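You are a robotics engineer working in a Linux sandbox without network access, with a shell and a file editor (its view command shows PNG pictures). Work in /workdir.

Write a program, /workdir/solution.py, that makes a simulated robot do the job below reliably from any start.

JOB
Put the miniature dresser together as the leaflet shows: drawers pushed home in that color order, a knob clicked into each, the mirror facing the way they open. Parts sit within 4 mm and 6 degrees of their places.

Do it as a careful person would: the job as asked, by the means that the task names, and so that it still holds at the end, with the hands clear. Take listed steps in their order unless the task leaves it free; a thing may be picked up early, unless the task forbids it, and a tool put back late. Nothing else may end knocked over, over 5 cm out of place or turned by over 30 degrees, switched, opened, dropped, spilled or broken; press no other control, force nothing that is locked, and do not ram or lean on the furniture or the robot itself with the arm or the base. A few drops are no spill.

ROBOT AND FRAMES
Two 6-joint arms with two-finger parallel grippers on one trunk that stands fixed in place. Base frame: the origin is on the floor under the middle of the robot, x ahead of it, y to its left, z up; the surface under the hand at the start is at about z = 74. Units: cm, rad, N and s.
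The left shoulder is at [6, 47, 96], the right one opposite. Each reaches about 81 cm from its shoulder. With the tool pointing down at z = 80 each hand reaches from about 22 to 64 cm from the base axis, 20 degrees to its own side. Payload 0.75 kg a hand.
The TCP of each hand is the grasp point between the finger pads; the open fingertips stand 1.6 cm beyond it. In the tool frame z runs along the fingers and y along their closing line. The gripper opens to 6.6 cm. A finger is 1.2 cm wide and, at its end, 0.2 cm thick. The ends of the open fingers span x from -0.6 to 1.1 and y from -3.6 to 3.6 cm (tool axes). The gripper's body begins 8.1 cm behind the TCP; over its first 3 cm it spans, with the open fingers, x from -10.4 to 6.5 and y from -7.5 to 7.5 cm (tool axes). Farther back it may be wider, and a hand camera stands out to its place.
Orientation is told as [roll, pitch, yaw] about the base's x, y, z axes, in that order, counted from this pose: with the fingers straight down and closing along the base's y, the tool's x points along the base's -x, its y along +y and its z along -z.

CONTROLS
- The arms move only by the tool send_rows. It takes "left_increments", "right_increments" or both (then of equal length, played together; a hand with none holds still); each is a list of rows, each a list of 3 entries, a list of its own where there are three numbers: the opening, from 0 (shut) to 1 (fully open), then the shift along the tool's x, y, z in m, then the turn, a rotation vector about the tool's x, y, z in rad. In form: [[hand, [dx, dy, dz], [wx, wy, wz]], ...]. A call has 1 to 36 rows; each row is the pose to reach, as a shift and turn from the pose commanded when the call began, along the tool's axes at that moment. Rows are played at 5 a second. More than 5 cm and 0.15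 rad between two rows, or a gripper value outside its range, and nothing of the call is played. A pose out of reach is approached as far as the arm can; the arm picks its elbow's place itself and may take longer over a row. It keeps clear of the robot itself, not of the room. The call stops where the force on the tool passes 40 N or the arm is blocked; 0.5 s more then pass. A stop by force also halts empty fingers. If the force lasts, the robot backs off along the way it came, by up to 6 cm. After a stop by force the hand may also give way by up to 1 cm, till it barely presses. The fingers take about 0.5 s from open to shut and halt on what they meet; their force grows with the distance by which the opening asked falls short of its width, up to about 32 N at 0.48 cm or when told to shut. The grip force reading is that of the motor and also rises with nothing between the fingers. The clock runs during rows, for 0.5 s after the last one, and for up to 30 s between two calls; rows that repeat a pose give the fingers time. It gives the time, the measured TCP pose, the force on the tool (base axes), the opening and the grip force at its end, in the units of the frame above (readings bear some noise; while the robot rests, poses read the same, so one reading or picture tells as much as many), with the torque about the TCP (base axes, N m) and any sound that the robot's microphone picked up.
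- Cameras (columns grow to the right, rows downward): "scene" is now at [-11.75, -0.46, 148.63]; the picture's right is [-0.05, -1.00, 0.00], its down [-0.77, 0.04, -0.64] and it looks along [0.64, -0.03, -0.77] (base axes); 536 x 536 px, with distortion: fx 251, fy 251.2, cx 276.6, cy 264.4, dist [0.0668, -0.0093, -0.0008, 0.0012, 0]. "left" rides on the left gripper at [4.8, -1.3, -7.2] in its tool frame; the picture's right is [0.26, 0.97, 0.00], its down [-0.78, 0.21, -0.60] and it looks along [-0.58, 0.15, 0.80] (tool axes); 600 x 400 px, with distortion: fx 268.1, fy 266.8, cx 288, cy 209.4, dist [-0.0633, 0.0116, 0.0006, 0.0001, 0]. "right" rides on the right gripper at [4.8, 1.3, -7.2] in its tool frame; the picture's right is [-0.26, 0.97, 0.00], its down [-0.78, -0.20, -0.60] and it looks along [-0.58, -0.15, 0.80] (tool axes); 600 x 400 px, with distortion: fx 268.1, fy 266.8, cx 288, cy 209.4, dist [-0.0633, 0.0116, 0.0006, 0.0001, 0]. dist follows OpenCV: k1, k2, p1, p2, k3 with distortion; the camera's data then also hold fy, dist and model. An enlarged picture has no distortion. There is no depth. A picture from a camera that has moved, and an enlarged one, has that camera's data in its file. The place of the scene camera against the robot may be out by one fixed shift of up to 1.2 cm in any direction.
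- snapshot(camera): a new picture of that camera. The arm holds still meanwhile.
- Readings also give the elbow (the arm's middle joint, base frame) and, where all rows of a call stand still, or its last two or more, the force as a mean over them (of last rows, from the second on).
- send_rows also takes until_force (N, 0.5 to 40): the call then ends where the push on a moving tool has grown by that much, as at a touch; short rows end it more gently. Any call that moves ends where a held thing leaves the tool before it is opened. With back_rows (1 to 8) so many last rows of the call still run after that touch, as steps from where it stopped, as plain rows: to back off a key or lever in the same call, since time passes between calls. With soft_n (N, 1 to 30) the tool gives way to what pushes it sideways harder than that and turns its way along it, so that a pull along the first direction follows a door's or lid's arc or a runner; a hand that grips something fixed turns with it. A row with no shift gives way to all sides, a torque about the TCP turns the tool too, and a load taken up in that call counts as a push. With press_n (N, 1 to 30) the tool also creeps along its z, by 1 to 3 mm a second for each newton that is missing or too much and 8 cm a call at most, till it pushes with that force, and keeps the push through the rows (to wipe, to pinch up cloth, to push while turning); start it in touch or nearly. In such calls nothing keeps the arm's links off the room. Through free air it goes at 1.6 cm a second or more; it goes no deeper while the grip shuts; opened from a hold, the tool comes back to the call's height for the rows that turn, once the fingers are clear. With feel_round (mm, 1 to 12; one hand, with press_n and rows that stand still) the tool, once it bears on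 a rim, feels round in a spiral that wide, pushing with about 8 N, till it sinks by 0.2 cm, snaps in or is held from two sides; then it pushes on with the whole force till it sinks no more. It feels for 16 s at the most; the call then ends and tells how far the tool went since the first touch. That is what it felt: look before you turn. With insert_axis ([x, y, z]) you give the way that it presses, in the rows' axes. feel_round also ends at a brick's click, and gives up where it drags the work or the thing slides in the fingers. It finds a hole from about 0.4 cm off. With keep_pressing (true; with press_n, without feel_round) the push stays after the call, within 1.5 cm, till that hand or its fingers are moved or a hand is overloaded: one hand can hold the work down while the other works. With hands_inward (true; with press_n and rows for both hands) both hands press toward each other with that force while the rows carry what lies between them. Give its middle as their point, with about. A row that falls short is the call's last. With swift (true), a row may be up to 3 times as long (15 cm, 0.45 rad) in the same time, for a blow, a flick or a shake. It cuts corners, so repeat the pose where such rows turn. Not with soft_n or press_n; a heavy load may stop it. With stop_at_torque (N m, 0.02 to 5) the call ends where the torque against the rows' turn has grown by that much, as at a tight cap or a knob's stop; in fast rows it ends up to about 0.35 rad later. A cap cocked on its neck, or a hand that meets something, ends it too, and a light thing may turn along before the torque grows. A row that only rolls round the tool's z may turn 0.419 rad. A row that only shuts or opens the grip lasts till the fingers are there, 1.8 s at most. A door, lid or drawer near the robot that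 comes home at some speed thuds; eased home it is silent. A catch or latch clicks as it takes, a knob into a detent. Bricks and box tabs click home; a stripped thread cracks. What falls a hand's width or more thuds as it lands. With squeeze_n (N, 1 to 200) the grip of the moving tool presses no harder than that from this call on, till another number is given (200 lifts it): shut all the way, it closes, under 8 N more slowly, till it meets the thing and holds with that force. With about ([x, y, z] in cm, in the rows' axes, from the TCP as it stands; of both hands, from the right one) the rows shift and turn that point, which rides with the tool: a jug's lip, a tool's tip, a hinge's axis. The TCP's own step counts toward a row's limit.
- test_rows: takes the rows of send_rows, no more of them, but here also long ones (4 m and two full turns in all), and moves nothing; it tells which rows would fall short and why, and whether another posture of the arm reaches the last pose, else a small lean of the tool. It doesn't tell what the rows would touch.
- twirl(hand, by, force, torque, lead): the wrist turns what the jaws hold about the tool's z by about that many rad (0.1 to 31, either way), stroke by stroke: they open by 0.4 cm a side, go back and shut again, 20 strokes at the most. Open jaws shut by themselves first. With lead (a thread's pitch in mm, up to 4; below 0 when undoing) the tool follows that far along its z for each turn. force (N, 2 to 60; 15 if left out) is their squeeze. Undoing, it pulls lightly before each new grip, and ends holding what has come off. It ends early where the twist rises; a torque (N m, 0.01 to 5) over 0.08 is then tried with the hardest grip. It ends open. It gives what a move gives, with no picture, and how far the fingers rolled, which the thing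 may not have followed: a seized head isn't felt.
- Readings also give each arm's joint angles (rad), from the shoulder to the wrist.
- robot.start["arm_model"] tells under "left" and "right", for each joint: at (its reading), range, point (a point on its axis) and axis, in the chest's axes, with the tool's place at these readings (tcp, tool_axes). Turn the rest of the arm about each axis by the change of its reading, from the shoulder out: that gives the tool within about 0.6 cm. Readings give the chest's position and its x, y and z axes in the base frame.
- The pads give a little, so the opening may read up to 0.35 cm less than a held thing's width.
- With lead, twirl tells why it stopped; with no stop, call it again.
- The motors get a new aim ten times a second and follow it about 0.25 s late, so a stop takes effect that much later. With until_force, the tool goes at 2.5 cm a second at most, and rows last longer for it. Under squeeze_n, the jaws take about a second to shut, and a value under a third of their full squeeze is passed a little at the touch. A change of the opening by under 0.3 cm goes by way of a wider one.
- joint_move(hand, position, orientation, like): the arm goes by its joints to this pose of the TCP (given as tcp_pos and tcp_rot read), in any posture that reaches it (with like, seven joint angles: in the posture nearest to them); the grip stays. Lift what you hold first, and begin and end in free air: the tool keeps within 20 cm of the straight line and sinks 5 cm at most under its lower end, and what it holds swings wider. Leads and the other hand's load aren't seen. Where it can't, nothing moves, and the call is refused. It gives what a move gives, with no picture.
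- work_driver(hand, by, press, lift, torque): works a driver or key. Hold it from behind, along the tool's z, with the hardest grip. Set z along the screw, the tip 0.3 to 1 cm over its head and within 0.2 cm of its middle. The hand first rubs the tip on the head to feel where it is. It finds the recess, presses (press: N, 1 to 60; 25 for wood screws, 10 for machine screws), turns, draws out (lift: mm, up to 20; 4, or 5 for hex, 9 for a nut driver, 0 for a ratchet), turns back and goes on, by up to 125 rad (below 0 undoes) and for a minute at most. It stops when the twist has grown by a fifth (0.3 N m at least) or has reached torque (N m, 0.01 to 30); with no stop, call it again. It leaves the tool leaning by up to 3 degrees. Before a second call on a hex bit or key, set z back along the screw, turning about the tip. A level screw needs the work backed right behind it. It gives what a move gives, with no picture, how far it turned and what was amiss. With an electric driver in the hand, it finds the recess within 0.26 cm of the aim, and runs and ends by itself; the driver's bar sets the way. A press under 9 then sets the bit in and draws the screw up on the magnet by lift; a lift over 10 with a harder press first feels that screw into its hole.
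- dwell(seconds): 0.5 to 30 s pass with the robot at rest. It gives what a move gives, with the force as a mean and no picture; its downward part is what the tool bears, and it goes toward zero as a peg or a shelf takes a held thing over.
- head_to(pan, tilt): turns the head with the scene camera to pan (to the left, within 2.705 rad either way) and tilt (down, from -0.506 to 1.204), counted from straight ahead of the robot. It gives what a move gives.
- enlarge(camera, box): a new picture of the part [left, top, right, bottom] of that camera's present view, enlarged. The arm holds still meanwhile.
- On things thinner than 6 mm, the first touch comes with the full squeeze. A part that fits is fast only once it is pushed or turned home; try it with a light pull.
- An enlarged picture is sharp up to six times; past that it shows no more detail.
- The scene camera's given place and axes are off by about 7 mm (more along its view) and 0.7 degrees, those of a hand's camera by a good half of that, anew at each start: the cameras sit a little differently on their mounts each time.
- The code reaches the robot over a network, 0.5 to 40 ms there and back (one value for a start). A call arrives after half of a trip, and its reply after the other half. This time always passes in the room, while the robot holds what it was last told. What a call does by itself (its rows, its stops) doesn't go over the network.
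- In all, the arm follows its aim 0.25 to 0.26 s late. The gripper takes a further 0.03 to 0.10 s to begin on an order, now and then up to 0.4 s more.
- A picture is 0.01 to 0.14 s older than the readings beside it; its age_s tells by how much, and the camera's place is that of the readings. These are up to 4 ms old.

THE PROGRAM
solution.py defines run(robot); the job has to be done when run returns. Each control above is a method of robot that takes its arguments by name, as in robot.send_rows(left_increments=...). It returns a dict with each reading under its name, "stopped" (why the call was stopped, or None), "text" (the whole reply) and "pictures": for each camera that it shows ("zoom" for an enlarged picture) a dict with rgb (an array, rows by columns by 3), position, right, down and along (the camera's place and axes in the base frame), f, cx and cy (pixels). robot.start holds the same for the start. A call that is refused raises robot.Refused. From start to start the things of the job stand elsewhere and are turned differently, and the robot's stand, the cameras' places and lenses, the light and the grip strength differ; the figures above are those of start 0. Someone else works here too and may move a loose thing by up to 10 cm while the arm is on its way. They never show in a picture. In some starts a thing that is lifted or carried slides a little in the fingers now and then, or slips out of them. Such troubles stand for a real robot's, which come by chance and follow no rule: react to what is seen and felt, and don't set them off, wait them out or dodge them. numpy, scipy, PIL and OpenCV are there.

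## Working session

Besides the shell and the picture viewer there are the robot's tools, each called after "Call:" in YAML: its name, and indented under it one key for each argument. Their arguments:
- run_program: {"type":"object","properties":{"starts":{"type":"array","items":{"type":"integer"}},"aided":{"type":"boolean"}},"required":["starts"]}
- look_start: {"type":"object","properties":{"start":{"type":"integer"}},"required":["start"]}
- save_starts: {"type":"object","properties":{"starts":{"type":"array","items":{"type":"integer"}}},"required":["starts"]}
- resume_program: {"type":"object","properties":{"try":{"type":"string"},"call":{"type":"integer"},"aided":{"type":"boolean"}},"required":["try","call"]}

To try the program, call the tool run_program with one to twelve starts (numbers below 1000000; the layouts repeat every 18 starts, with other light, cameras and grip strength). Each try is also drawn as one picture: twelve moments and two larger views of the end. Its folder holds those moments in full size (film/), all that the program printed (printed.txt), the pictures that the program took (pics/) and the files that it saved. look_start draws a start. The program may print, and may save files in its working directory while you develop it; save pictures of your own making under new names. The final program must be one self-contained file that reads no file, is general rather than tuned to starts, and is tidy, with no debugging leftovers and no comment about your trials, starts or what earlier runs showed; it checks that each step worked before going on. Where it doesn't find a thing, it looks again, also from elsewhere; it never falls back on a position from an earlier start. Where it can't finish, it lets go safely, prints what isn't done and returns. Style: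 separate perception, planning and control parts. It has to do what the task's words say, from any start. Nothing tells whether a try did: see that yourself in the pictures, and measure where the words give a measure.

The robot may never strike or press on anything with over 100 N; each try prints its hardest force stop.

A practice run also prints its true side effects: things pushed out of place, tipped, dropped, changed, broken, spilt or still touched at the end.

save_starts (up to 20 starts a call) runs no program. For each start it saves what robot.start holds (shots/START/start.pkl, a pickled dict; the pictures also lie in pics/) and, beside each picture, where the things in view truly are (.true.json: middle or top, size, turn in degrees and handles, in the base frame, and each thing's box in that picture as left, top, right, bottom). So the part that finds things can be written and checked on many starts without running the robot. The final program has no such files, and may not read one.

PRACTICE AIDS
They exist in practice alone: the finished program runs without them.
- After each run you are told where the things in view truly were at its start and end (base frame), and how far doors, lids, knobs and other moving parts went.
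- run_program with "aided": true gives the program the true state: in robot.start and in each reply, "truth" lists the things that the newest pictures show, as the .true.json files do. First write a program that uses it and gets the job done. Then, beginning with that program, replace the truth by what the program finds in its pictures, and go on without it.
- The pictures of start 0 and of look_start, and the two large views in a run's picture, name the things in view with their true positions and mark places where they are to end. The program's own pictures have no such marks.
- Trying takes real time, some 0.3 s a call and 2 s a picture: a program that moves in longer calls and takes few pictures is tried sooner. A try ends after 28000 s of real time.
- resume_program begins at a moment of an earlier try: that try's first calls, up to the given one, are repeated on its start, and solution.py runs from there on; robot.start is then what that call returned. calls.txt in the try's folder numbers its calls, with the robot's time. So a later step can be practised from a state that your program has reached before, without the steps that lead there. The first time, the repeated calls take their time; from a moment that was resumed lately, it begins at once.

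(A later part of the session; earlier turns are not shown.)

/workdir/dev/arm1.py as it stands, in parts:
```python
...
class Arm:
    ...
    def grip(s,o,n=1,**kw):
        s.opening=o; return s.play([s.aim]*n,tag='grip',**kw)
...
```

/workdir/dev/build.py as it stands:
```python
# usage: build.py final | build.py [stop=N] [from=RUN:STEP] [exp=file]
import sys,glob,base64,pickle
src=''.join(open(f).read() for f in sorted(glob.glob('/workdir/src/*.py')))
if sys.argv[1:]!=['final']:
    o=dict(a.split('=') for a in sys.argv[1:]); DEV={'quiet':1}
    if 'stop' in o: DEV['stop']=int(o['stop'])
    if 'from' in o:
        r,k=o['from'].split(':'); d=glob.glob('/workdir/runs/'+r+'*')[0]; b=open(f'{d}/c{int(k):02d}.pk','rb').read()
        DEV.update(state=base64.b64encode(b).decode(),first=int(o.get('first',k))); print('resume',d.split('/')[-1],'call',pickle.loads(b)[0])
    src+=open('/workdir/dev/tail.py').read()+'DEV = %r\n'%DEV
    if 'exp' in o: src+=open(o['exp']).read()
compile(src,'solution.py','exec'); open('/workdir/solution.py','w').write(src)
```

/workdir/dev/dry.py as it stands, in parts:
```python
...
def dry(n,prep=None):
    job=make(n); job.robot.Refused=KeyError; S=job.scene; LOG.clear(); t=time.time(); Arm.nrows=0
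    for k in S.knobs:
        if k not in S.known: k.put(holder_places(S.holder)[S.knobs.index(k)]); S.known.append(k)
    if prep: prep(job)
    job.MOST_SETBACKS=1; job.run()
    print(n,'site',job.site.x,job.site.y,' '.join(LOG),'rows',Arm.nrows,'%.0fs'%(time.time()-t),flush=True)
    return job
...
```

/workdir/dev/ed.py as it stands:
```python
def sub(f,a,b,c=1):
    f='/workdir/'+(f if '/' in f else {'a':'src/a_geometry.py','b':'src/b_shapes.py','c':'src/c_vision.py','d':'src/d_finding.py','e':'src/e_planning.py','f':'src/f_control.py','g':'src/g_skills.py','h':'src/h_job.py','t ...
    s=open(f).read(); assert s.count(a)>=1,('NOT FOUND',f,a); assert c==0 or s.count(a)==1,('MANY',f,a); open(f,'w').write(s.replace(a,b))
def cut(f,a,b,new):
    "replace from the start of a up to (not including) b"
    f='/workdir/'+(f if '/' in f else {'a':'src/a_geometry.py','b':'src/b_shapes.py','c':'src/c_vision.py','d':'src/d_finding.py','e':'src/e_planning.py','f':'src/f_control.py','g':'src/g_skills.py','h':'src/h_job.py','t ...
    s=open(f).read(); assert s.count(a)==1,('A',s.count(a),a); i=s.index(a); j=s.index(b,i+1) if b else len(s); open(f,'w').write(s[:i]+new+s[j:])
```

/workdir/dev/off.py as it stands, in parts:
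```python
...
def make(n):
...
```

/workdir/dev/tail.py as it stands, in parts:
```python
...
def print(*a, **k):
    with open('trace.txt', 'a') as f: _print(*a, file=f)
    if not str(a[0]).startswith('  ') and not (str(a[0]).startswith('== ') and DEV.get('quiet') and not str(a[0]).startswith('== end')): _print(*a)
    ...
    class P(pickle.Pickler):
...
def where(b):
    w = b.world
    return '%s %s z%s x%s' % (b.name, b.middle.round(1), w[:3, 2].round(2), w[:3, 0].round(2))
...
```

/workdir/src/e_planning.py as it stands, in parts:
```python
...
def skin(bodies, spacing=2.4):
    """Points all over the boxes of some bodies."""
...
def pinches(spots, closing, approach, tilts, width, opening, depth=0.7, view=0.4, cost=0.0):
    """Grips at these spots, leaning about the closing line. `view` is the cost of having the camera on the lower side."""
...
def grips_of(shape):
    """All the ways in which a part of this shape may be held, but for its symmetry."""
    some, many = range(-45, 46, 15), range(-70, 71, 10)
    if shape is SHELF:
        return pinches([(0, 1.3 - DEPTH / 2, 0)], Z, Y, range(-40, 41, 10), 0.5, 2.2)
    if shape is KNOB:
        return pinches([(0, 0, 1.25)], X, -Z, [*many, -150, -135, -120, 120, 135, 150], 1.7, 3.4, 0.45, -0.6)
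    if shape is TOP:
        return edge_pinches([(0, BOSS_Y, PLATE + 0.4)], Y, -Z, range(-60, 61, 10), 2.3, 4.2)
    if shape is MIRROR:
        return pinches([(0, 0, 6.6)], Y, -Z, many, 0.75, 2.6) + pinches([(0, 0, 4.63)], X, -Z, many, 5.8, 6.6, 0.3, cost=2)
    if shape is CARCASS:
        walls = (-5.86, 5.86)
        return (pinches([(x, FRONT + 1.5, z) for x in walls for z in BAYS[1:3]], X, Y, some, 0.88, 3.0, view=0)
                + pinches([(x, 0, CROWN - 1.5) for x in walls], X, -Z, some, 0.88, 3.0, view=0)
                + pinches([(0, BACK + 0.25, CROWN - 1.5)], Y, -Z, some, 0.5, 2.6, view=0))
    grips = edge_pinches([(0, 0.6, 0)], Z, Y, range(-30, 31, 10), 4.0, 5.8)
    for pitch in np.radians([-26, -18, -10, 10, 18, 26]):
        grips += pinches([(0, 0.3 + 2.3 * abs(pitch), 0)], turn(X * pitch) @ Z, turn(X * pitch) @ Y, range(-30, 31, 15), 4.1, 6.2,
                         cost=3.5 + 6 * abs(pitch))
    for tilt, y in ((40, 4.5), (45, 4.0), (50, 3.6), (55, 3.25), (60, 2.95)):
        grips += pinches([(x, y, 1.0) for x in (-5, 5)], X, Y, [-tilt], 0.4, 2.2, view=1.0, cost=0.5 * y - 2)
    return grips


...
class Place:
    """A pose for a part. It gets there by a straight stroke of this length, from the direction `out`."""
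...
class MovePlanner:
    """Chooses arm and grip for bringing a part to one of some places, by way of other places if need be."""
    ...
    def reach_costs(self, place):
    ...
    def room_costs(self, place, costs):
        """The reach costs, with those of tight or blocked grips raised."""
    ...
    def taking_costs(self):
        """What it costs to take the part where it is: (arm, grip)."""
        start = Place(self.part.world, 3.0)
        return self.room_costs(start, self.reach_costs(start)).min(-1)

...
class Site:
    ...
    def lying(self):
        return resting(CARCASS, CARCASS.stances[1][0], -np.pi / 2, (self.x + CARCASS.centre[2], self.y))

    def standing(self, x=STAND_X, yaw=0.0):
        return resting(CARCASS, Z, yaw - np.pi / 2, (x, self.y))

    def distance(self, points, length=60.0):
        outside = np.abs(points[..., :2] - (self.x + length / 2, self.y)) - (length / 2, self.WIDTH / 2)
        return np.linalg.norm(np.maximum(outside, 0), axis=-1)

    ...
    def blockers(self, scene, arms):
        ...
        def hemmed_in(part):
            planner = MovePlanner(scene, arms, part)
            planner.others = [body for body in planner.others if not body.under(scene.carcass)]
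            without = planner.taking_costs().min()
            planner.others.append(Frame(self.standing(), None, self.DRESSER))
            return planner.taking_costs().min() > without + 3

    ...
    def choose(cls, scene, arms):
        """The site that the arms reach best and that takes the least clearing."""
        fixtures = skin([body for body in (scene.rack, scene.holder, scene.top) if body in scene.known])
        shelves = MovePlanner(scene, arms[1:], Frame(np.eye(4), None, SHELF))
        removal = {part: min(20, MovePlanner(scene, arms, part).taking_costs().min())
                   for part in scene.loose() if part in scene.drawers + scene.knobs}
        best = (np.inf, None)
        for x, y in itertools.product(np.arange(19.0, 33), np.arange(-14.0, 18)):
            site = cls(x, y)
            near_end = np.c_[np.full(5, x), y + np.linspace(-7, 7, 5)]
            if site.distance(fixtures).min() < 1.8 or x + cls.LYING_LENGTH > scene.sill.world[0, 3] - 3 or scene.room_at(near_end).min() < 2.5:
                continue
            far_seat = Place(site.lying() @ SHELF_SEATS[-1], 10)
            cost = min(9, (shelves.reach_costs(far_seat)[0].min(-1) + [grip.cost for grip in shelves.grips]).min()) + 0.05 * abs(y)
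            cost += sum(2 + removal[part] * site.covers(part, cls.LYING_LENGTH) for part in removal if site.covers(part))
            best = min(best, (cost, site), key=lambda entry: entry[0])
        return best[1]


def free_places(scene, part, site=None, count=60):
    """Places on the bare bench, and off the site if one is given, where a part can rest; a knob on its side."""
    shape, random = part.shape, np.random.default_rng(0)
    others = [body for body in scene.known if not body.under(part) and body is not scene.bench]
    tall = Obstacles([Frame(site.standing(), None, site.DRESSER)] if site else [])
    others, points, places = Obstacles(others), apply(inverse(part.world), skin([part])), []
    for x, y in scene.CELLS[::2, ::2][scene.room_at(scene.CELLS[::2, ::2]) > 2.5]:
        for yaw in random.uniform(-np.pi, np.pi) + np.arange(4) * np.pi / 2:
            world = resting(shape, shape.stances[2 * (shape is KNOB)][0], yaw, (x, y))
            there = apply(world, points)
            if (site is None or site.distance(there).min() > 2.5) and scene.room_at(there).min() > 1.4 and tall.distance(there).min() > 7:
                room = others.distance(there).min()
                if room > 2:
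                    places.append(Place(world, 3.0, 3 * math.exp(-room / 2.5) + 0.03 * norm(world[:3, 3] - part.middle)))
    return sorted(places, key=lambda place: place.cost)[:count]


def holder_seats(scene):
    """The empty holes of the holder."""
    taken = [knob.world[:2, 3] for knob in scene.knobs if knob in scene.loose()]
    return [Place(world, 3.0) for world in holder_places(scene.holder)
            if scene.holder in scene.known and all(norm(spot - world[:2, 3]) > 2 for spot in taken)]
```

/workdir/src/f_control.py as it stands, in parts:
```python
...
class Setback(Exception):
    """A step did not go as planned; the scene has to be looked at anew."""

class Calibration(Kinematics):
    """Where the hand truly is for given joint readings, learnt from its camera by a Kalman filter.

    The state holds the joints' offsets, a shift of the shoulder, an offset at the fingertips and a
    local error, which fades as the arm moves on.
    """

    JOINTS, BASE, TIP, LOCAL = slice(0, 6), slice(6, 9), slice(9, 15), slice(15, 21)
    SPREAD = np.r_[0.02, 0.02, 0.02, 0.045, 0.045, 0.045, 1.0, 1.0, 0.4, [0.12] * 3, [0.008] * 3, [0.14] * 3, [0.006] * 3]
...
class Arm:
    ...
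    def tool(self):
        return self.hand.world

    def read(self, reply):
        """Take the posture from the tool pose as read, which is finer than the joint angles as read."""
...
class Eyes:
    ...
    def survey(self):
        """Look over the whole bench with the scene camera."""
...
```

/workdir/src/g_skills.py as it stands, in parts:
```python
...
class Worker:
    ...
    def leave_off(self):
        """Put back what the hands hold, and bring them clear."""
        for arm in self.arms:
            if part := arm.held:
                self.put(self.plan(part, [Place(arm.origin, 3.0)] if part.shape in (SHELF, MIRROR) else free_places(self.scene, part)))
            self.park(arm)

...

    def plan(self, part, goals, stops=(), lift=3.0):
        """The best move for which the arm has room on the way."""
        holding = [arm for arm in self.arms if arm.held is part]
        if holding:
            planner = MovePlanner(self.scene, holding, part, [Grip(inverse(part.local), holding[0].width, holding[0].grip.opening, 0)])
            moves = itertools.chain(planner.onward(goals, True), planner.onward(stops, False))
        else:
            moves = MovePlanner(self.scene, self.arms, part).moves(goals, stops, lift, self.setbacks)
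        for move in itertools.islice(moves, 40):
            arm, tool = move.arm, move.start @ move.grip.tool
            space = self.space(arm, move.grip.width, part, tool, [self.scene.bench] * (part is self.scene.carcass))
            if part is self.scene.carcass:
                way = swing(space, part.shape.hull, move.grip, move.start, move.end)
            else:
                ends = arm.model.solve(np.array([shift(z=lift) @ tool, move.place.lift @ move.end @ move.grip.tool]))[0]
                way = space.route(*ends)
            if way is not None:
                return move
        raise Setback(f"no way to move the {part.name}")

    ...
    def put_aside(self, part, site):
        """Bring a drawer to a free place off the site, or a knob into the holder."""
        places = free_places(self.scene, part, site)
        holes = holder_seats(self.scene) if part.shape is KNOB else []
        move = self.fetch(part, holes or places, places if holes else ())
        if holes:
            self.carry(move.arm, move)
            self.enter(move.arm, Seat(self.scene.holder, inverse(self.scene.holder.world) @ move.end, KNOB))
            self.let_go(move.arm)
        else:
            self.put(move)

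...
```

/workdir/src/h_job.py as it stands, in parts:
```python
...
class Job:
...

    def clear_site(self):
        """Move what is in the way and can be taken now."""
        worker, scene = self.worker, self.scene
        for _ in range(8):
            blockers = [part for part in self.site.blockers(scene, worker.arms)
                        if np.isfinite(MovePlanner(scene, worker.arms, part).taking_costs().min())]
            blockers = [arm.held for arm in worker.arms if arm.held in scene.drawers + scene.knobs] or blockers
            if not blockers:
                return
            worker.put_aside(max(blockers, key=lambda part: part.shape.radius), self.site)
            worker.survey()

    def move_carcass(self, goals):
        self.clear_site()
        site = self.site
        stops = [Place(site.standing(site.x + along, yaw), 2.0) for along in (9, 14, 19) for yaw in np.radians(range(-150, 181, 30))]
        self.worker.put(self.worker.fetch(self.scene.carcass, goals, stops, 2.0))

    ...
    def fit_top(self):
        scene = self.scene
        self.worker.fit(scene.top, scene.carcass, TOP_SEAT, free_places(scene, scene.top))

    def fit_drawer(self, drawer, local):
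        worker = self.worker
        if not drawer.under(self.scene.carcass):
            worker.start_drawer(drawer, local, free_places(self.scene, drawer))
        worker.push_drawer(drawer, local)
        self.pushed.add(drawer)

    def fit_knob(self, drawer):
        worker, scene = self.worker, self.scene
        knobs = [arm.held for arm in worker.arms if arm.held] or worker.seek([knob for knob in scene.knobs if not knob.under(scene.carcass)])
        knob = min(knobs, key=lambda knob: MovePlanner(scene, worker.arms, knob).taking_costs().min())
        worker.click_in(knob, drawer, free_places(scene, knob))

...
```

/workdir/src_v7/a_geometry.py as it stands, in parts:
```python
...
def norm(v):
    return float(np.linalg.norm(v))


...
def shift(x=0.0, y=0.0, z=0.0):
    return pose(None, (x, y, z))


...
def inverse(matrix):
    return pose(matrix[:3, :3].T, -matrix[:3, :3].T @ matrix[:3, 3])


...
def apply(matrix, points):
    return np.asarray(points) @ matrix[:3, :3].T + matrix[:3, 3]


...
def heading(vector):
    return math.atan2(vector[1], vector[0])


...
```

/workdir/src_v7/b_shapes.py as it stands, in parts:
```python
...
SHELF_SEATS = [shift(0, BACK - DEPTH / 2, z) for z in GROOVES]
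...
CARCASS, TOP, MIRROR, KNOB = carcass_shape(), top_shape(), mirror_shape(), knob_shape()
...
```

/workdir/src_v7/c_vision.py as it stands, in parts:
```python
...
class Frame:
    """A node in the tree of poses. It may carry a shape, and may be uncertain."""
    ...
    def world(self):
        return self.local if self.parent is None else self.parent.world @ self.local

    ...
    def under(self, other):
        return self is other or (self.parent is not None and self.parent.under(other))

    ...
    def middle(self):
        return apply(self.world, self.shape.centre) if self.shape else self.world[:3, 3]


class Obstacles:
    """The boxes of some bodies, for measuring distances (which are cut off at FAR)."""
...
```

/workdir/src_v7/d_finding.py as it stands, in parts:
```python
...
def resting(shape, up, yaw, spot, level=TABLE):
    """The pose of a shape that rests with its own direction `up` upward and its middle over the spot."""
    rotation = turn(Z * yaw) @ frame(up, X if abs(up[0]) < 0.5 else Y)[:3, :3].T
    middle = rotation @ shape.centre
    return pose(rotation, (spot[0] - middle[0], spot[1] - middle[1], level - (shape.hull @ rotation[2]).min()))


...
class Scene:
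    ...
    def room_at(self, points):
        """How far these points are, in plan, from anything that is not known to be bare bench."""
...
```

View /workdir/start0/pics/000_scene.png

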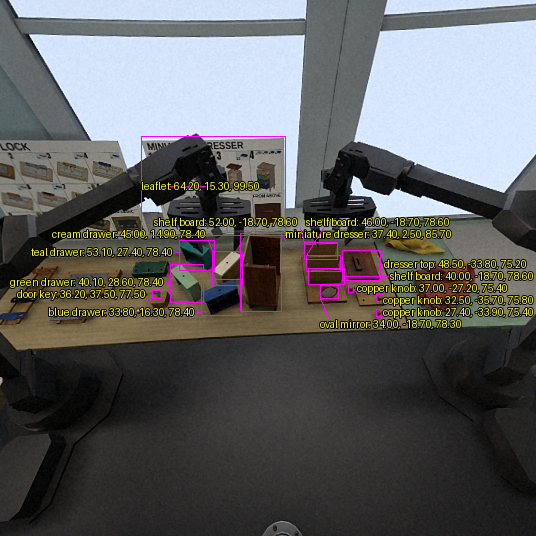

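```bash
cd /workdir; cat dev/ed.py; grep -n "class Obstacles" -A32 src/c_vision.py; cat > /tmp/e1.py <<'EOF'
exec(open('/workdir/dev/ed.py').read())
cut('e','def free_places(','def holder_seats(','''def free_places(scene, part, seed=0, site=None, count=70):
    """Some places on the bare bench, and off the site if one is given, where a part can rest; a knob on its side."""
    shape = part.shape
    others = Obstacles([body for body in scene.known if not body.under(part) and body is not scene.bench])
    spots = np.vstack([part.middle[:2], scene.CELLS[::2, ::2][scene.room_at(scene.CELLS[::2, ::2]) > 2.5]])
    turned = [resting(shape, shape.stances[2 * (shape is KNOB)][0], yaw, (0, 0)) for yaw in heading(part.world[:, 0]) + np.arange(12) * np.pi / 6]
    worlds = np.array([shift(x, y) @ world for x, y in spots for world in turned])
    points = np.einsum("nij,mj->nmi", worlds[:, :3, :3], apply(inverse(part.world), skin([part], 3.0))) + worlds[:, None, :3, 3]
    allowed = scene.room_at(points).min(1) > 0.8
    if site is not None:
        allowed &= (site.distance(points).min(1) > 2.5) & (Obstacles([site.dresser()]).distance(points).min(1) > 7)
    worlds, rooms = worlds[allowed], others.distance(points[allowed]).min(1)
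    costs = np.where(rooms > 1.0, 4 * np.exp(-rooms / 2.5) + 0.03 * np.linalg.norm(worlds[:, :3, 3] - part.middle, axis=1), np.inf)
    order = np.argsort(costs + 6 * np.random.default_rng(seed).random(len(costs)))[:min(count, np.isfinite(costs).sum())]
    return [Place(worlds[k], 3.0, costs[k]) for k in order]


''')
sub('e','''    def distance(self, points, length=60.0):
        outside''','''    def dresser(self):
        return Frame(self.standing(), None, self.DRESSER)

    def distance(self, points, length=60.0):
        outside''')
sub('e','planner.others.append(Frame(self.standing(), None, self.DRESSER))','planner.others.append(self.dresser())')
sub('e','''            far_seat = Place(site.lying() @ SHELF_SEATS[-1], 10)
            cost = min(9, (shelves.reach_costs(far_seat)[0].min(-1) + [grip.cost for grip in shelves.grips]).min()) + 0.05 * abs(y)
''','''            cost = 0.05 * abs(y) + max(min(40, (shelves.reach_costs(Place(site.lying() @ seat, 10))[0].min(-1) + grip_costs).min()) for seat in SHELF_SEATS[::2])
''')
sub('e','''        removal = {part''','''        grip_costs = [grip.cost for grip in shelves.grips]
        removal = {part''')
sub('g','''free_places(self.scene, part)))''','''self.stops(part)))''')
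sub('g','''        places = free_places(self.scene, part, site)''','''        places = self.stops(part, site)''')
sub('g','''    def plan(self, part, goals''','''    def stops(self, part, site=None):
        return free_places(self.scene, part, self.setbacks, site)

    def plan(self, part, goals''')
sub('h','free_places(scene, scene.top))','self.worker.stops(scene.top))')
sub('h','free_places(self.scene, drawer))','worker.stops(drawer))')
sub('h','free_places(scene, knob))','worker.stops(knob))')
EOF
python /tmp/e1.py; python dev/build.py final; (python dev/dry.py 5 9 10 15 > /tmp/d1.txt 2>&1 &  python dev/dry.py 11 12 13 17 > /tmp/d2.txt 2>&1; wait); cat /tmp/d1.txt /tmp/d2.txt
```

```text
def sub(f,a,b,c=1):
    f='/workdir/'+(f if '/' in f else {'a':'src/a_geometry.py','b':'src/b_shapes.py','c':'src/c_vision.py','d':'src/d_finding.py','e':'src/e_planning.py','f':'src/f_control.py','g':'src/g_skills.py','h':'src/h_job.py','t':'dev/tail.py'}[f])
    s=open(f).read(); assert s.count(a)>=1,('NOT FOUND',f,a); assert c==0 or s.count(a)==1,('MANY',f,a); open(f,'w').write(s.replace(a,b))
def cut(f,a,b,new):
    "replace from the start of a up to (not including) b"
    f='/workdir/'+(f if '/' in f else {'a':'src/a_geometry.py','b':'src/b_shapes.py','c':'src/c_vision.py','d':'src/d_finding.py','e':'src/e_planning.py','f':'src/f_control.py','g':'src/g_skills.py','h':'src/h_job.py','t':'dev/tail.py'}[f])
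    s=open(f).read(); assert s.count(a)==1,('A',s.count(a),a); i=s.index(a); j=s.index(b,i+1) if b else len(s); open(f,'w').write(s[:i]+new+s[j:])
34:class Obstacles:
35-    """The boxes of some bodies, for measuring distances (which are cut off at FAR)."""
36-
37-    FAR = 8.0
38-
39-    def __init__(self, bodies):
40-        worlds = np.array([body.world for body in bodies for _ in body.shape.boxes]).reshape(-1, 4, 4)
41-        boxes = np.array([box for body in bodies for box in body.shape.boxes]).reshape(-1, 2, 3)
42-        self.axes, self.halves = worlds[:, :3, :3], (boxes[:, 1] - boxes[:, 0]) / 2
43-        self.centres = worlds[:, :3, 3] + np.einsum("bij,bj->bi", self.axes, boxes.mean(1))
44-        self.spans = np.einsum("bij,bj->bi", np.abs(self.axes), self.halves) + self.FAR
45-
46-    def distance(self, points):
47-        flat = points.reshape(-1, 3)
48-        nearest, low, high = np.full(len(flat), self.FAR), flat.min(0), flat.max(0)
49-        for k in np.flatnonzero(((self.centres + self.spans > low) & (self.centres - self.spans < high)).all(1)):
50-            x, y, z = np.abs(self.axes[k].T @ (flat - self.centres[k]).T) - self.halves[k][:, None]
51-            outside = np.sqrt(np.maximum(x, 0) ** 2 + np.maximum(y, 0) ** 2 + np.maximum(z, 0) ** 2)
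52-            nearest = np.minimum(nearest, outside + np.minimum(np.maximum(np.maximum(x, y), z), 0))
53-        return nearest.reshape(points.shape[:-1])
54-
55-
56-class Freedom:
57-    """How far a frame may be off: standard deviations along and about given axes (cm, degrees), or a covariance."""
58-
59-    def __init__(self, node, shifts=0.0, turns=0.0, axes=None, pivot=None, covariance=None):
60-        self.node, self.prior = node, node.local.copy()
61-        axes = np.eye(3) if axes is None else axes[:3, :3]
62-        self.basis = inverse(node.world) @ pose(axes, node.middle if pivot is None else pivot)
63-        if covariance is None:
64-            self.root = np.diag(np.r_[np.broadcast_to(shifts, 3), np.radians(np.broadcast_to(turns, 3))])
65-        else:
66-            self.root = np.linalg.cholesky(covariance)
The dresser is together.
5 site 30.0 3.0 crL blL caL shR shR shR caL toR* toR crL grL teL* teL blL* blL knL knR knR knR miR rows 2667 47s
The dresser is together.
9 site 24.0 -3.0 knR caR shR shR shR caR toR* toR crL grL teL* teL blL* blR knR knR(12s) knR knR miR rows 2471 59s
The dresser is together.
10 site 28.0 2.0 crL blL caL shR shR shR caL toR* toR crL grL teL* teL blL knR knR knR knR miR rows 2521 46s
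The dresser is together.
15 site 28.0 2.0 blL knR caL* caL shR shR shR caL toR* toR crL grL teL* teL blL* blL knR knR(10s) knR knR miR rows 2615 52s
The dresser is together.
11 site 28.0 2.0 caL* caL shR shR shR knR caL toR* toR crL grL teL* teL blL* blL knR knR(11s) knR knR miR rows 2625 51s
The dresser is together.
12 site 28.0 2.0 blL knR caL* caL shR shR shR caL toR* toR crL grL teL blL knR knR(11s) knR knR* knR miR rows 2536 66s
The dresser is together.
13 site 28.0 7.0 grL knR caL shR shR shR caL toR* toL crL grL teL* teL blL* blL knR knR(12s) knR knR miR rows 2530 54s
The dresser is together.
17 site 28.0 5.0 blL knR caL shR shR shR caL toR* toR crL grL teL blL* blL knR knR(10s) knR knR miR rows 2416 49s
```

```bash
cd /workdir; cat > /tmp/e1.py <<'EOF'
exec(open('/workdir/dev/ed.py').read())
sub('f','''class Calibration(Kinematics):''','''class NoPlan(Setback):
    """There is no way to move a part as things stand."""


class Calibration(Kinematics):''')
sub('g','raise Setback(f"no way to move the {part.name}")','raise NoPlan(f"no way to move the {part.name}")')
cut('h','    def clear_site(','    def move_carcass(','''    def clear_site(self):
        """Move what is in the way and can be moved now."""
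        worker, scene, stuck = self.worker, self.scene, []
        for _ in range(12):
            held = [arm.held for arm in worker.arms if arm.held in scene.drawers + scene.knobs]
            blockers = held or [part for part in self.site.blockers(scene, worker.arms) if part not in stuck]
            if not blockers:
                return
            try:
                worker.put_aside(blockers[0], self.site)
                worker.survey()
                stuck = []
            except NoPlan:
                stuck.append(blockers[0])

''')
EOF
python /tmp/e1.py; python dev/build.py final; cat > dev/t44.py <<'EOF'
import sys; sys.argv=sys.argv[:1]
exec(open('/workdir/dev/dry.py').read())
job=make(7); S=job.scene; W=job.worker
def show(P,c): return ' '.join('%s%d%s:%.1f'%('LR'[a],np.degrees(np.arctan2(P.grips[g].tool[1,2],-P.grips[g].tool[2,2])),'+-'[int(P.grips[g].tool[0,1]<0)],c[a,g]) for a,g in zip(*np.nonzero(np.isfinite(c))))
for k in S.knobs:
    print(where(k)); P=MovePlanner(S,W.arms,k); print(len(P.grips),'take',show(P,P.taking_costs()))
    if k.world[2,2]<-.9:
        pl=Place(k.world,3.); print('reach',show(P,P.reach_costs(pl).min(-1)))
        fp=free_places(S,k); print(len(fp))
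        c=np.array([P.room_costs(p,P.reach_costs(p)).min(-1) for p in fp]).reshape(-1,2,len(P.grips)); print('  at stops',show(P,c.min(0)) if len(c) else '')
print([where(b) for b in (S.rack,S.holder,S.top,S.sill)])
EOF
(python dev/dry.py 16 > /tmp/d1.txt 2>&1 &  python dev/t44.py > /tmp/d2.txt 2>&1; wait); cat /tmp/d1.txt /tmp/d2.txt
```

```text
The dresser is together.
16 site 24.0 0.0 crR caL shR shR shR caR toR crR grL teL blL knR knR(8s) knR knR miR rows 2217 38s
knob [ 35.7 -26.2  75.4] z[0. 0. 1.] x[-0.66 -0.75  0.  ]
42 take R-49-:1.4 R-49+:2.8 R-40+:1.3 R-20-:2.0 R-20+:2.0 R-9-:1.5 R-9+:1.6 R9-:1.6 R9+:1.5 R20-:2.0 R20+:2.0 R40-:1.3 R49-:2.8 R49+:1.4
knob [ 39.1 -27.9  75.4] z[0. 0. 1.] x[ 0.16 -0.99  0.  ]
42 take R-59+:1.4 R-49-:0.5 R-49+:0.7 R-40-:0.6 R-40+:0.5 R-29-:0.7 R-29+:0.7 R-20-:0.8 R-20+:0.8 R-9-:0.8 R-9+:0.9 R0-:0.7 R0+:0.7 R9-:0.9 R9+:0.8 R20-:0.8 R20+:0.8 R29-:0.7 R29+:0.7 R40-:0.5 R40+:0.6 R49-:0.7 R49+:0.5 R59-:1.4
knob [ 28.3 -24.7  75.4] z[ 0. -0. -1.] x[0.96 0.29 0.  ]
42 take 
reach R-150-:0.1 R-150+:0.0 R-135-:0.2 R-135+:0.0 R-119-:0.6 R-119+:0.1 R119-:0.1 R119+:0.6 R135-:0.0 R135+:0.2 R150-:0.0 R150+:0.1
70
  at stops L-70-:0.9 L-70+:0.8 L-59-:1.3 L-59+:1.5 L-49+:2.5 L-40-:4.1 L40+:4.1 L49-:2.5 L59-:1.5 L59+:1.3 L70-:0.8 L70+:0.9 R-70-:0.8 R-70+:0.8 R-59-:1.0 R-59+:1.0 R-49-:1.3 R-49+:1.2 R-40-:1.6 R-40+:1.3 R40-:1.3 R40+:1.6 R49-:1.2 R49+:1.3 R59-:1.0 R59+:1.0 R70-:0.8 R70+:0.8
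knob [ 43.1 -11.3  75.4] z[0. 0. 1.] x[ 0.59 -0.81  0.  ]
42 take 
['rack [ 42.9 -18.7  74.8] z[0. 0. 1.] x[1. 0. 0.]', 'holder [ 35.  -33.2  74.6] z[0. 0. 1.] x[1. 0. 0.]', 'top [ 49.5 -33.4  75.2] z[0. 0. 1.] x[1. 0. 0.]', 'sill [ 65.5 -57.7  84.4] z[0. 0. 1.] x[1. 0. 0.]']
```

```bash
cd /workdir; cat > /tmp/e1.py <<'EOF'
exec(open('/workdir/dev/ed.py').read())
sub('e','''        return pinches([(0, 0, 1.25)], X, -Z, [*many, -150, -135, -120, 120, 135, 150], 1.7, 3.4, 0.45, -0.6)
''','''        return (pinches([(0, 0, 1.25)], X, -Z, many, 1.7, 3.4, 0.45, -0.6)
                + pinches([(0, 0, 1.2)], X, -Z, [-150, -135, -120, -105, 105, 120, 135, 150], 1.7, 3.4, 0.25, -0.6))
''')
EOF
python /tmp/e1.py; python dev/build.py final; (python dev/dry.py 7 > /tmp/d1.txt 2>&1 &  python dev/t44.py > /tmp/d2.txt 2>&1; wait); cat /tmp/d1.txt; sed -n 5,9p /tmp/d2.txt; python dev/build.py
```

```text
The dresser is together.
7 site 24.0 0.0 crL teL caR shR shR shR caR toR* toR crL grL teL blL knR knR(8s) knR* knR knR miR rows 2460 48s
knob [ 28.3 -24.7  75.4] z[ 0. -0. -1.] x[0.96 0.29 0.  ]
46 take R-150-:1.1 R-150+:1.1 R-135-:1.4 R-135+:1.4 R135-:1.4 R135+:1.4 R150-:1.1 R150+:1.1
reach R-150-:0.1 R-150+:0.0 R-135-:0.2 R-135+:0.0 R-119-:0.6 R-119+:0.1 R-105-:1.6 R-105+:0.2 R105-:0.2 R105+:1.6 R119-:0.1 R119+:0.6 R135-:0.0 R135+:0.2 R150-:0.0 R150+:0.1
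70
  at stops L-70-:0.9 L-70+:0.8 L-59-:1.3 L-59+:1.5 L-49+:2.5 L-40-:4.1 L40+:4.1 L49-:2.5 L59-:1.5 L59+:1.3 L70-:0.8 L70+:0.9 L-135+:1.6 L-119-:1.8 L-119+:1.9 L-105+:1.1 L105-:1.1 L119-:1.9 L119+:1.8 L135-:1.6 R-70-:0.8 R-70+:0.8 R-59-:1.0 R-59+:1.0 R-49-:1.3 R-49+:1.2 R-40-:1.6 R-40+:1.3 R40-:1.3 R40+:1.6 R49-:1.2 R49+:1.3 R59-:1.0 R59+:1.0 R70-:0.8 R70+:0.8 R-119-:1.0 R-119+:1.2 R-105-:0.9 R-105+:0.9 R105-:0.9 R105+:0.9 R119-:1.2 R119+:1.0
```

```bash
cd /workdir; python dev/build.py; tail -c 200 solution.py; ls runs | tail -5; du -sh runs; df -h /workdir | tail -1
```

```text
ption:
        print(traceback.format_exc(limit=-4)[-900:])
    finally:
        checkpoint(_JOB, 99); print('== end #%d t=%.0f real=%.0f' % (_ROBOT.n, _ROBOT.t, time.time() - t0))
DEV = {'quiet': 1}
019_start1
020_start1
021_start1
022_start1
023_start1
447M	runs
/dev/vda        252G  2.1G   80G   3% /
```

Call:
run_program:
  starts: [1,2,3,8]
  aided: true

```text
start 1: the program ran to its end; ended at 1254 s after 810 calls; force stops 0; side effects: none; picture: runs/024_start1/film.png
truly, at the start (base frame, cm): miniature dresser middle [49.8, -2.2, 85.7], turned -90.0 degrees; shelf board middle [40.0, -18.7, 78.6], turned -90.0 degrees; shelf board middle [46.0, -18.7, 78.6], turned -90.0 degrees; shelf board middle [52.0, -18.7, 78.6], turned -90.0 degrees; dresser top middle [49.4, -32.7, 75.2], turned -2.0 degrees; oval mirror middle [34.0, -18.7, 78.3], turned -90.0 degrees; blue drawer middle [40.3, 14.9, 78.4], turned -176.0 degrees; teal drawer middle [48.6, 23.1, 78.4], turned -8.0 degrees; green drawer middle [33.3, 26.4, 78.4], turned -172.0 degrees; cream drawer middle [53.3, 12.2, 78.4], turned -102.0 degrees; copper knob middle [27.9, -29.1, 75.4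], turned 157.0 degrees; copper knob middle [36.3, -40.7, 75.4], turned -108.0 degrees; copper knob middle [36.4, -0.9, 75.4], turned -36.0 degrees; copper knob middle [29.0, -16.3, 75.4], turned 127.0 degrees; leaflet middle [64.1, 13.8, 99.5], turned -90.0 degrees; door key middle [36.3, 37.5, 77.5], turned -90.0 degrees
truly, at the end (base frame, cm): miniature dresser middle [46.3, -2.7, 85.7], turned -90.0 degrees; shelf board middle [46.1, -2.7, 82.7], turned 90.0 degrees; shelf board middle [46.0, -2.7, 87.4], turned -90.0 degrees; shelf board middle [46.0, -2.7, 92.1], turned -90.0 degrees; dresser top middle [46.2, -2.8, 97.8], turned -90.0 degrees; oval mirror middle [47.4, -2.8, 101.7], turned -90.0 degrees; blue drawer middle [46.1, -2.6, 80.3], turned -90.0 degrees; teal drawer middle [46.1, -2.7, 85.0], turned -90.0 degrees; green drawer middle [46.0, -2.8, 89.7], turned -90.0 degrees; cream drawer middle [46.0, -2.7, 94.4], turned -90.0 degrees; copper knob middle [41.0, -2.7, 85.0], turned -90.0 degrees; copper knob middle [40.9, -2.7, 89.7], turned -90.0 degrees; copper knob middle [41.0, -2.6, 80.3], turned 90.0 degrees; copper knob middle [41.0, -2.7, 94.4], turned -90.0 degrees; door key middle [36.3, 37.5, 77.5], turned -90.0 degrees; thumb nut middle [33.0, 44.0, 74.8], turned 90.0 degrees
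fit the blue drawer: the blue drawer is not where it was thought to be
fit the teal drawer's knob: the knob does not go in
The dresser is together.
== end #810 t=1254 real=2765

start 2: the program ran to its end; ended at 1285 s after 850 calls; force stops 0; side effects: none; picture: runs/024_start2/film.png
truly, at the start (base frame, cm): miniature dresser middle [49.8, -12.2, 85.7], turned -90.0 degrees; shelf board middle [40.0, -28.7, 78.6], turned -90.0 degrees; shelf board middle [46.0, -28.7, 78.6], turned -90.0 degrees; shelf board middle [52.0, -28.7, 78.6], turned -90.0 degrees; dresser top middle [49.5, -43.4, 75.2], turned 0.0 degrees; oval mirror middle [34.0, -28.7, 78.3], turned -90.0 degrees; blue drawer middle [35.7, 15.0, 78.4], turned -90.0 degrees; teal drawer middle [50.6, 15.7, 78.4], turned 76.0 degrees; green drawer middle [30.2, -2.3, 78.4], turned 117.0 degrees; cream drawer middle [45.8, 2.2, 78.4], turned -31.0 degrees; copper knob middle [29.5, -25.7, 75.4], turned -25.0 degrees; copper knob middle [37.5, -16.1, 75.4], turned 32.0 degrees; copper knob middle [27.5, -31.6, 75.4], turned -159.0 degrees; leaflet middle [64.2, 5.3, 99.5], turned -90.0 degrees; door key middle [36.3, 27.5, 77.5], turned -90.0 degrees; thumb nut middle [33.0, 34.0, 74.8], turned 90.0 degrees
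truly, at the end (base frame, cm): miniature dresser middle [46.6, -0.5, 85.7], turned -89.0 degrees; shelf board middle [46.4, -0.5, 82.7], turned 91.0 degrees; shelf board middle [46.4, -0.5, 87.4], turned 91.0 degrees; shelf board middle [46.4, -0.5, 92.1], turned -89.0 degrees; dresser top middle [46.5, -0.5, 97.8], turned -89.0 degrees; oval mirror middle [47.7, -0.6, 101.7], turned -89.0 degrees; blue drawer middle [46.4, -0.4, 80.3], turned -89.0 degrees; teal drawer middle [46.4, -0.4, 85.0], turned -89.0 degrees; green drawer middle [46.2, -0.6, 89.7], turned -89.0 degrees; cream drawer middle [46.3, -0.5, 94.4], turned -89.0 degrees; copper knob middle [41.3, -0.5, 80.3], turned 91.0 degrees; copper knob middle [41.3, -0.5, 94.4], turned 91.0 degrees; copper knob middle [41.3, -0.5, 85.0], turned 91.0 degrees; copper knob middle [41.1, -0.7, 89.7], turned 91.0 degrees; thumb nut middle [33.0, 39.5, 74.8], turned 90.0 degrees; door key middle [36.3, 27.5, 77.5], turned -90.0 degrees
fit the teal drawer: the teal and its seat are not where they were thought to be
fit the teal drawer's knob: the fingers missed the knob
fit the blue drawer's knob: the knob does not go in
The dresser is together.
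== end #850 t=1285 real=2839

start 3: the program ran to its end; ended at 426 s after 190 calls; force stops 0; side effects: none; picture: runs/024_start3/film.png
truly, at the start (base frame, cm): miniature dresser middle [55.3, -8.7, 85.7], turned -93.0 degrees; shelf board middle [45.0, -23.7, 78.6], turned -90.0 degrees; shelf board middle [51.0, -23.7, 78.6], turned -90.0 degrees; shelf board middle [57.0, -23.7, 78.6], turned -90.0 degrees; dresser top middle [53.2, -42.1, 75.2], turned -163.0 degrees; oval mirror middle [39.0, -23.7, 78.3], turned -90.0 degrees; blue drawer middle [42.0, 20.4, 78.4], turned 111.0 degrees; teal drawer middle [50.0, 4.0, 78.4], turned 2.0 degrees; green drawer middle [57.6, 19.2, 78.4], turned 99.0 degrees; cream drawer middle [45.8, -6.8, 78.4], turned 92.0 degrees; copper knob middle [42.1, -32.2, 75.4], turned -130.0 degrees; copper knob middle [37.5, -40.7, 75.8], turned 90.0 degrees; copper knob middle [32.0, -38.3, 75.4], turned 56.0 degrees; copper knob middle [36.8, -11.4, 75.4], turned 109.0 degrees; door key middle [41.3, 32.5, 77.5], turned -90.0 degrees; leaflet middle [69.2, 10.3, 99.5], turned -90.0 degrees
truly, at the end (base frame, cm): miniature dresser middle [55.3, -8.7, 85.7], turned -93.0 degrees; shelf board middle [45.0, -23.7, 78.6], turned -90.0 degrees; shelf board middle [51.0, -23.7, 78.6], turned -90.0 degrees; shelf board middle [57.0, -23.7, 78.6], turned -90.0 degrees; dresser top middle [53.2, -42.1, 75.2], turned -163.0 degrees; oval mirror middle [39.0, -23.7, 78.3], turned -90.0 degrees; blue drawer middle [42.0, 20.4, 78.4], turned 111.0 degrees; teal drawer middle [50.0, 4.0, 78.4], turned 2.0 degrees; green drawer middle [57.6, 19.2, 78.4], turned 99.0 degrees; cream drawer middle [45.8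, -6.8, 78.4], turned 92.0 degrees; copper knob middle [42.1, -32.2, 75.4], turned -130.0 degrees; copper knob middle [37.5, -40.7, 75.8], turned 90.0 degrees; copper knob middle [32.0, -38.3, 75.4], turned 56.0 degrees; copper knob middle [36.8, -11.4, 75.4], turned 109.0 degrees; door key middle [41.3, 32.5, 77.5], turned -90.0 degrees; thumb nut middle [38.0, 39.0, 74.8], turned 90.0 degrees
get ready: there is no room on the bench
get ready: there is no room on the bench
get ready: there is no room on the bench
get ready: there is no room on the bench
get ready: there is no room on the bench
get ready: there is no room on the bench
get ready: there is no room on the bench
Not done: get ready; lay the carcass down; fit shelf 1; fit shelf 2; fit shelf 3; stand the carcass up; fit the top; fit the cream drawer; fit the green drawer; fit the teal drawer; fit the blue drawer; fit the cream drawer's knob; fit the green drawer's knob; fit the teal drawer's knob; fit the blue drawer's knob; fit the mirror
== end #190 t=426 real=779

start 8: the program ran to its end; ended at 413 s after 281 calls; force stops 0; side effects: none; picture: runs/024_start8/film.png
truly, at the start (base frame, cm): miniature dresser middle [50.3, -3.2, 85.7], turned -87.0 degrees; shelf board middle [40.0, -18.7, 78.6], turned -90.0 degrees; shelf board middle [46.0, -18.7, 78.6], turned -90.0 degrees; shelf board middle [52.0, -18.7, 78.6], turned -90.0 degrees; dresser top middle [48.8, -35.7, 75.2], turned -22.0 degrees; oval mirror middle [34.0, -18.7, 78.3], turned -90.0 degrees; blue drawer middle [38.6, 11.4, 78.4], turned -142.0 degrees; teal drawer middle [46.2, 34.4, 78.4], turned 179.0 degrees; green drawer middle [33.6, 30.4, 78.4], turned -180.0 degrees; cream drawer middle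 [48.9, 22.0, 78.4], turned -24.0 degrees; copper knob middle [34.3, -4.2, 75.4], turned 45.0 degrees; copper knob middle [34.8, -0.1, 75.4], turned -62.0 degrees; copper knob middle [39.1, 0.9, 75.4], turned -55.0 degrees; copper knob middle [26.9, -27.8, 75.4], turned 47.0 degrees; leaflet middle [64.2, 15.3, 99.5], turned -90.0 degrees; door key middle [36.3, 37.5, 77.5], turned -90.0 degrees
truly, at the end (base frame, cm): miniature dresser middle [36.9, 12.0, 78.9], turned -91.0 degrees; shelf board middle [34.1, 12.0, 79.2], turned -91.0 degrees; shelf board middle [38.7, 12.0, 79.1], turned -91.0 degrees; shelf board middle [47.8, -18.7, 75.9], turned -90.0 degrees; dresser top middle [48.8, -35.7, 75.2], turned -22.0 degrees; oval mirror middle [34.0, -18.7, 78.3], turned -90.0 degrees; blue drawer middle [26.0, 39.9, 78.4], turned -82.0 degrees; teal drawer middle [46.2, 34.4, 78.4], turned 179.0 degrees; green drawer middle [33.6, 30.4, 78.4], turned -180.0 degrees; cream drawer middle [27.4, -4.2, 78.4], turned -84.0 degrees; copper knob middle [34.3, -4.2, 75.4], turned 45.0 degrees; copper knob middle [34.8, -0.1, 75.4], turned -62.0 degrees; copper knob middle [39.1, 0.9, 75.4], turned -55.0 degrees; copper knob middle [26.9, -27.8, 75.4], turned 47.0 degrees; door key middle [36.3, 37.5, 77.5], turned -90.0 degrees; yellow duster middle [57.9, -54.8, 75.6], its own corners [[61.0, -49.1, 74.1], [57.1, -45.7, 74.7], [56.5, -66.3, 74.1], [65.4, -58.5, 74.2]], 29% lying open
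fit shelf 3: the right arm cannot reach a pose
fit shelf 3: the right arm cannot reach a pose
fit shelf 3: the right arm cannot reach a pose
fit shelf 3: the right arm cannot reach a pose
fit shelf 3: the right arm cannot reach a pose
fit shelf 3: the right arm cannot reach a pose
fit shelf 3: the right arm cannot reach a pose
Not done: fit shelf 3; stand the carcass up; fit the top; fit the cream drawer; fit the green drawer; fit the teal drawer; fit the blue drawer; fit the cream drawer's knob; fit the green drawer's knob; fit the teal drawer's knob; fit the blue drawer's knob; fit the mirror
== end #281 t=413 real=843
```

View /workdir/runs/024_start2/film.png

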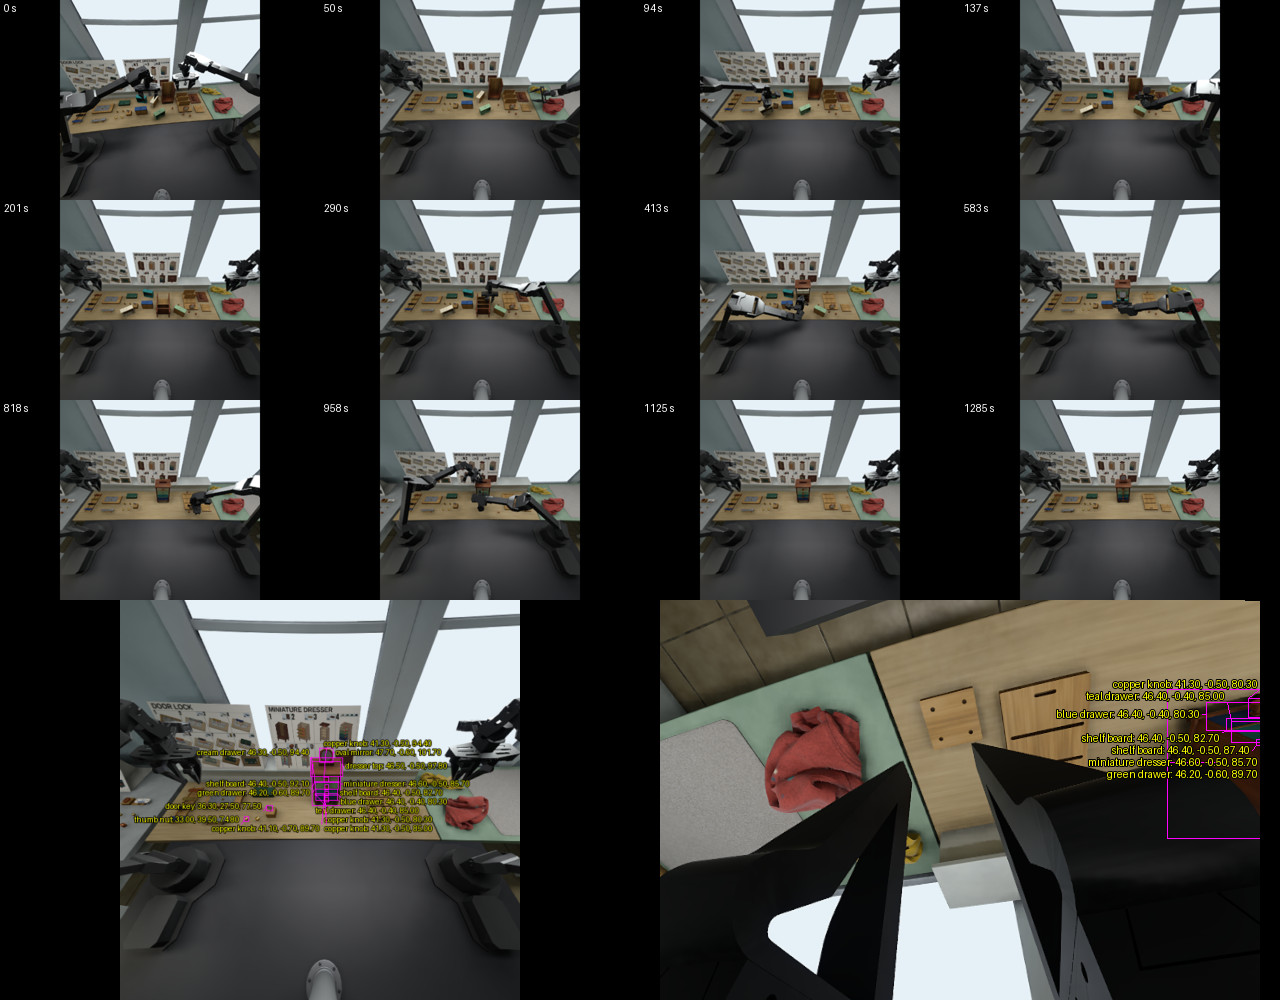

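```bash
cd /workdir; cp -r src src_v8; grep -n "^==\|^fit\|FAIL\|WIDE\|STOP\|REACH" runs/024_start1/trace.txt | cut -c1-170; echo; grep -n "^==\|^fit\|FAIL\|WIDE\|STOP\|REACH" runs/024_start2/trace.txt | cut -c1-170; cat runs/024_start2/printed.txt | head -20
```

```text
1:== 0 get ready  #0 t=0 real=0
12:== 1 lay the carcass down  #31 t=68 real=147
38:== 2 fit shelf 1  #79 t=145 real=302
58:== 3 fit shelf 2  #106 t=186 real=382
78:== 4 fit shelf 3  #140 t=230 real=477
98:== 5 stand the carcass up  #173 t=273 real=558
107:== 6 fit the top  #195 t=302 real=616
136:== 7 fit the cream drawer  #244 t=382 real=760
158:== 8 fit the green drawer  #290 t=462 real=911
180:== 9 fit the teal drawer  #334 t=532 real=1045
206:   #379 look l 0.82/364 0.80/680 hand 0.04 0.3 | teal q0.81 1.27 11.7 | carcass q0.84 0.22 0.2  4.3s WIDE
209:== 10 fit the blue drawer  #388 t=628 real=1222
235:   #432 look l FAIL hand 0.00 0.0 | blue q0.00 0.00 0.0 | carcass q0.00 0.00 0.0  6.2s 
236:fit the blue drawer: the blue drawer is not where it was thought to be
237:== 10 fit the blue drawer  #432 t=692 real=1348 c50
239:   #441 look l 0.87/135 0.76/804 hand 0.03 0.3 | blue q0.78 1.29 11.2 | carcass q0.83 0.07 0.2  6.2s WIDE
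243:== 11 fit the cream drawer's knob  #455 t=736 real=1434
268:== 12 fit the green drawer's knob  #492 t=794 real=1564
292:== 13 fit the teal drawer's knob  #532 t=866 real=1720
358:fit the teal drawer's knob: the knob does not go in
359:== 13 fit the teal drawer's knob  #627 t=1000 real=2133 c51
412:== 14 fit the blue drawer's knob  #713 t=1118 real=2454
446:== 15 fit the mirror  #765 t=1200 real=2646
478:== end #810 t=1254 real=2765

1:== 0 get ready  #0 t=0 real=0
12:== 1 lay the carcass down  #32 t=66 real=148
35:== 2 fit shelf 1  #88 t=158 real=333
55:== 3 fit shelf 2  #114 t=202 real=418
75:== 4 fit shelf 3  #142 t=244 real=511
95:== 5 stand the carcass up  #170 t=282 real=584
104:== 6 fit the top  #191 t=310 real=643
133:== 7 fit the cream drawer  #240 t=374 real=763
155:== 8 fit the green drawer  #276 t=433 real=884
174:   #302 look r 0.83/302 0.83/569 hand 0.07 0.3 | green q0.89 0.74 7.6 | carcass q0.85 0.04 0.3  4.2s WIDE
177:== 9 fit the teal drawer  #311 t=487 real=991
188:   #337 look r FAIL hand 0.00 0.0 | teal q0.00 0.00 0.0 | carcass q0.00 0.00 0.0  4.9s 
189:fit the teal drawer: the teal and its seat are not where they were thought to be
190:== 9 fit the teal drawer  #337 t=536 real=1073 c50
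193:   #348 look r 0.67/305 0.84/477 hand 0.06 0.3 | teal q0.49 0.58 8.1 | carcass q0.87 0.27 0.9  4.7s WIDE
197:   #352 look r 0.87/335 0.84/478 hand 0.06 0.2 | teal q0.86 0.62 6.9 | carcass q0.88 0.02 0.9  3.8s WIDE
209:   #367 look r 0.84/308 0.82/550 hand 0.06 0.2 | teal q0.85 0.89 8.5 | carcass q0.85 0.06 0.1  4.1s WIDE
213:== 10 fit the blue drawer  #381 t=605 real=1214
239:   #424 look l 0.83/135 0.75/664 hand 0.04 0.3 | blue q0.77 1.08 9.6 | carcass q0.81 0.17 0.3  4.6s WIDE
244:== 11 fit the cream drawer's knob  #443 t=701 real=1406
307:== 12 fit the green drawer's knob  #529 t=803 real=1696
332:== 13 fit the teal drawer's knob  #568 t=872 real=1847
336:fit the teal drawer's knob: the fingers missed the knob
337:== 13 fit the teal drawer's knob  #572 t=881 real=1861 c51
384:== 14 fit the blue drawer's knob  #645 t=989 real=2134
400:   #673 look r FAIL hand 0.00 0.0 | knob q0.00 0.00 0.0 | carcass q0.00 0.00 0.0 | blue q0.00 0.00 0.0  3.7s 
408:   #685 look r FAIL hand 0.00 0.0 | knob q0.00 0.00 0.0 | carcass q0.00 0.00 0.0 | blue q0.00 0.00 0.0  4.0s 
417:   #697 look r FAIL hand 0.00 0.0 | knob q0.00 0.00 0.0 | carcass q0.00 0.00 0.0 | blue q0.00 0.00 0.0  3.8s 
426:   #708 look r FAIL hand 0.00 0.0 | knob q0.00 0.00 0.0 | carcass q0.00 0.00 0.0 | blue q0.00 0.00 0.0  4.0s 
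435:   #719 look r FAIL hand 0.00 0.0 | knob q0.00 0.00 0.0 | carcass q0.00 0.00 0.0 | blue q0.00 0.00 0.0  4.3s 
444:   #730 look r FAIL hand 0.00 0.0 | knob q0.00 0.00 0.0 | carcass q0.00 0.00 0.0 | blue q0.00 0.00 0.0  3.4s 
446:fit the blue drawer's knob: the knob does not go in
447:== 14 fit the blue drawer's knob  #731 t=1086 real=2446 c52
485:== 15 fit the mirror  #811 t=1238 real=2729
489:   #820 look r 0.92/56 0.77/776 hand 0.13 0.2 | mirror q0.62 0.99 2.6 | carcass q0.70 0.21 0.1  5.5s WIDE
513:== end #850 t=1285 real=2839
fit the teal drawer: the teal and its seat are not where they were thought to be
fit the teal drawer's knob: the fingers missed the knob
fit the blue drawer's knob: the knob does not go in
The dresser is together.
== end #850 t=1285 real=2839
```

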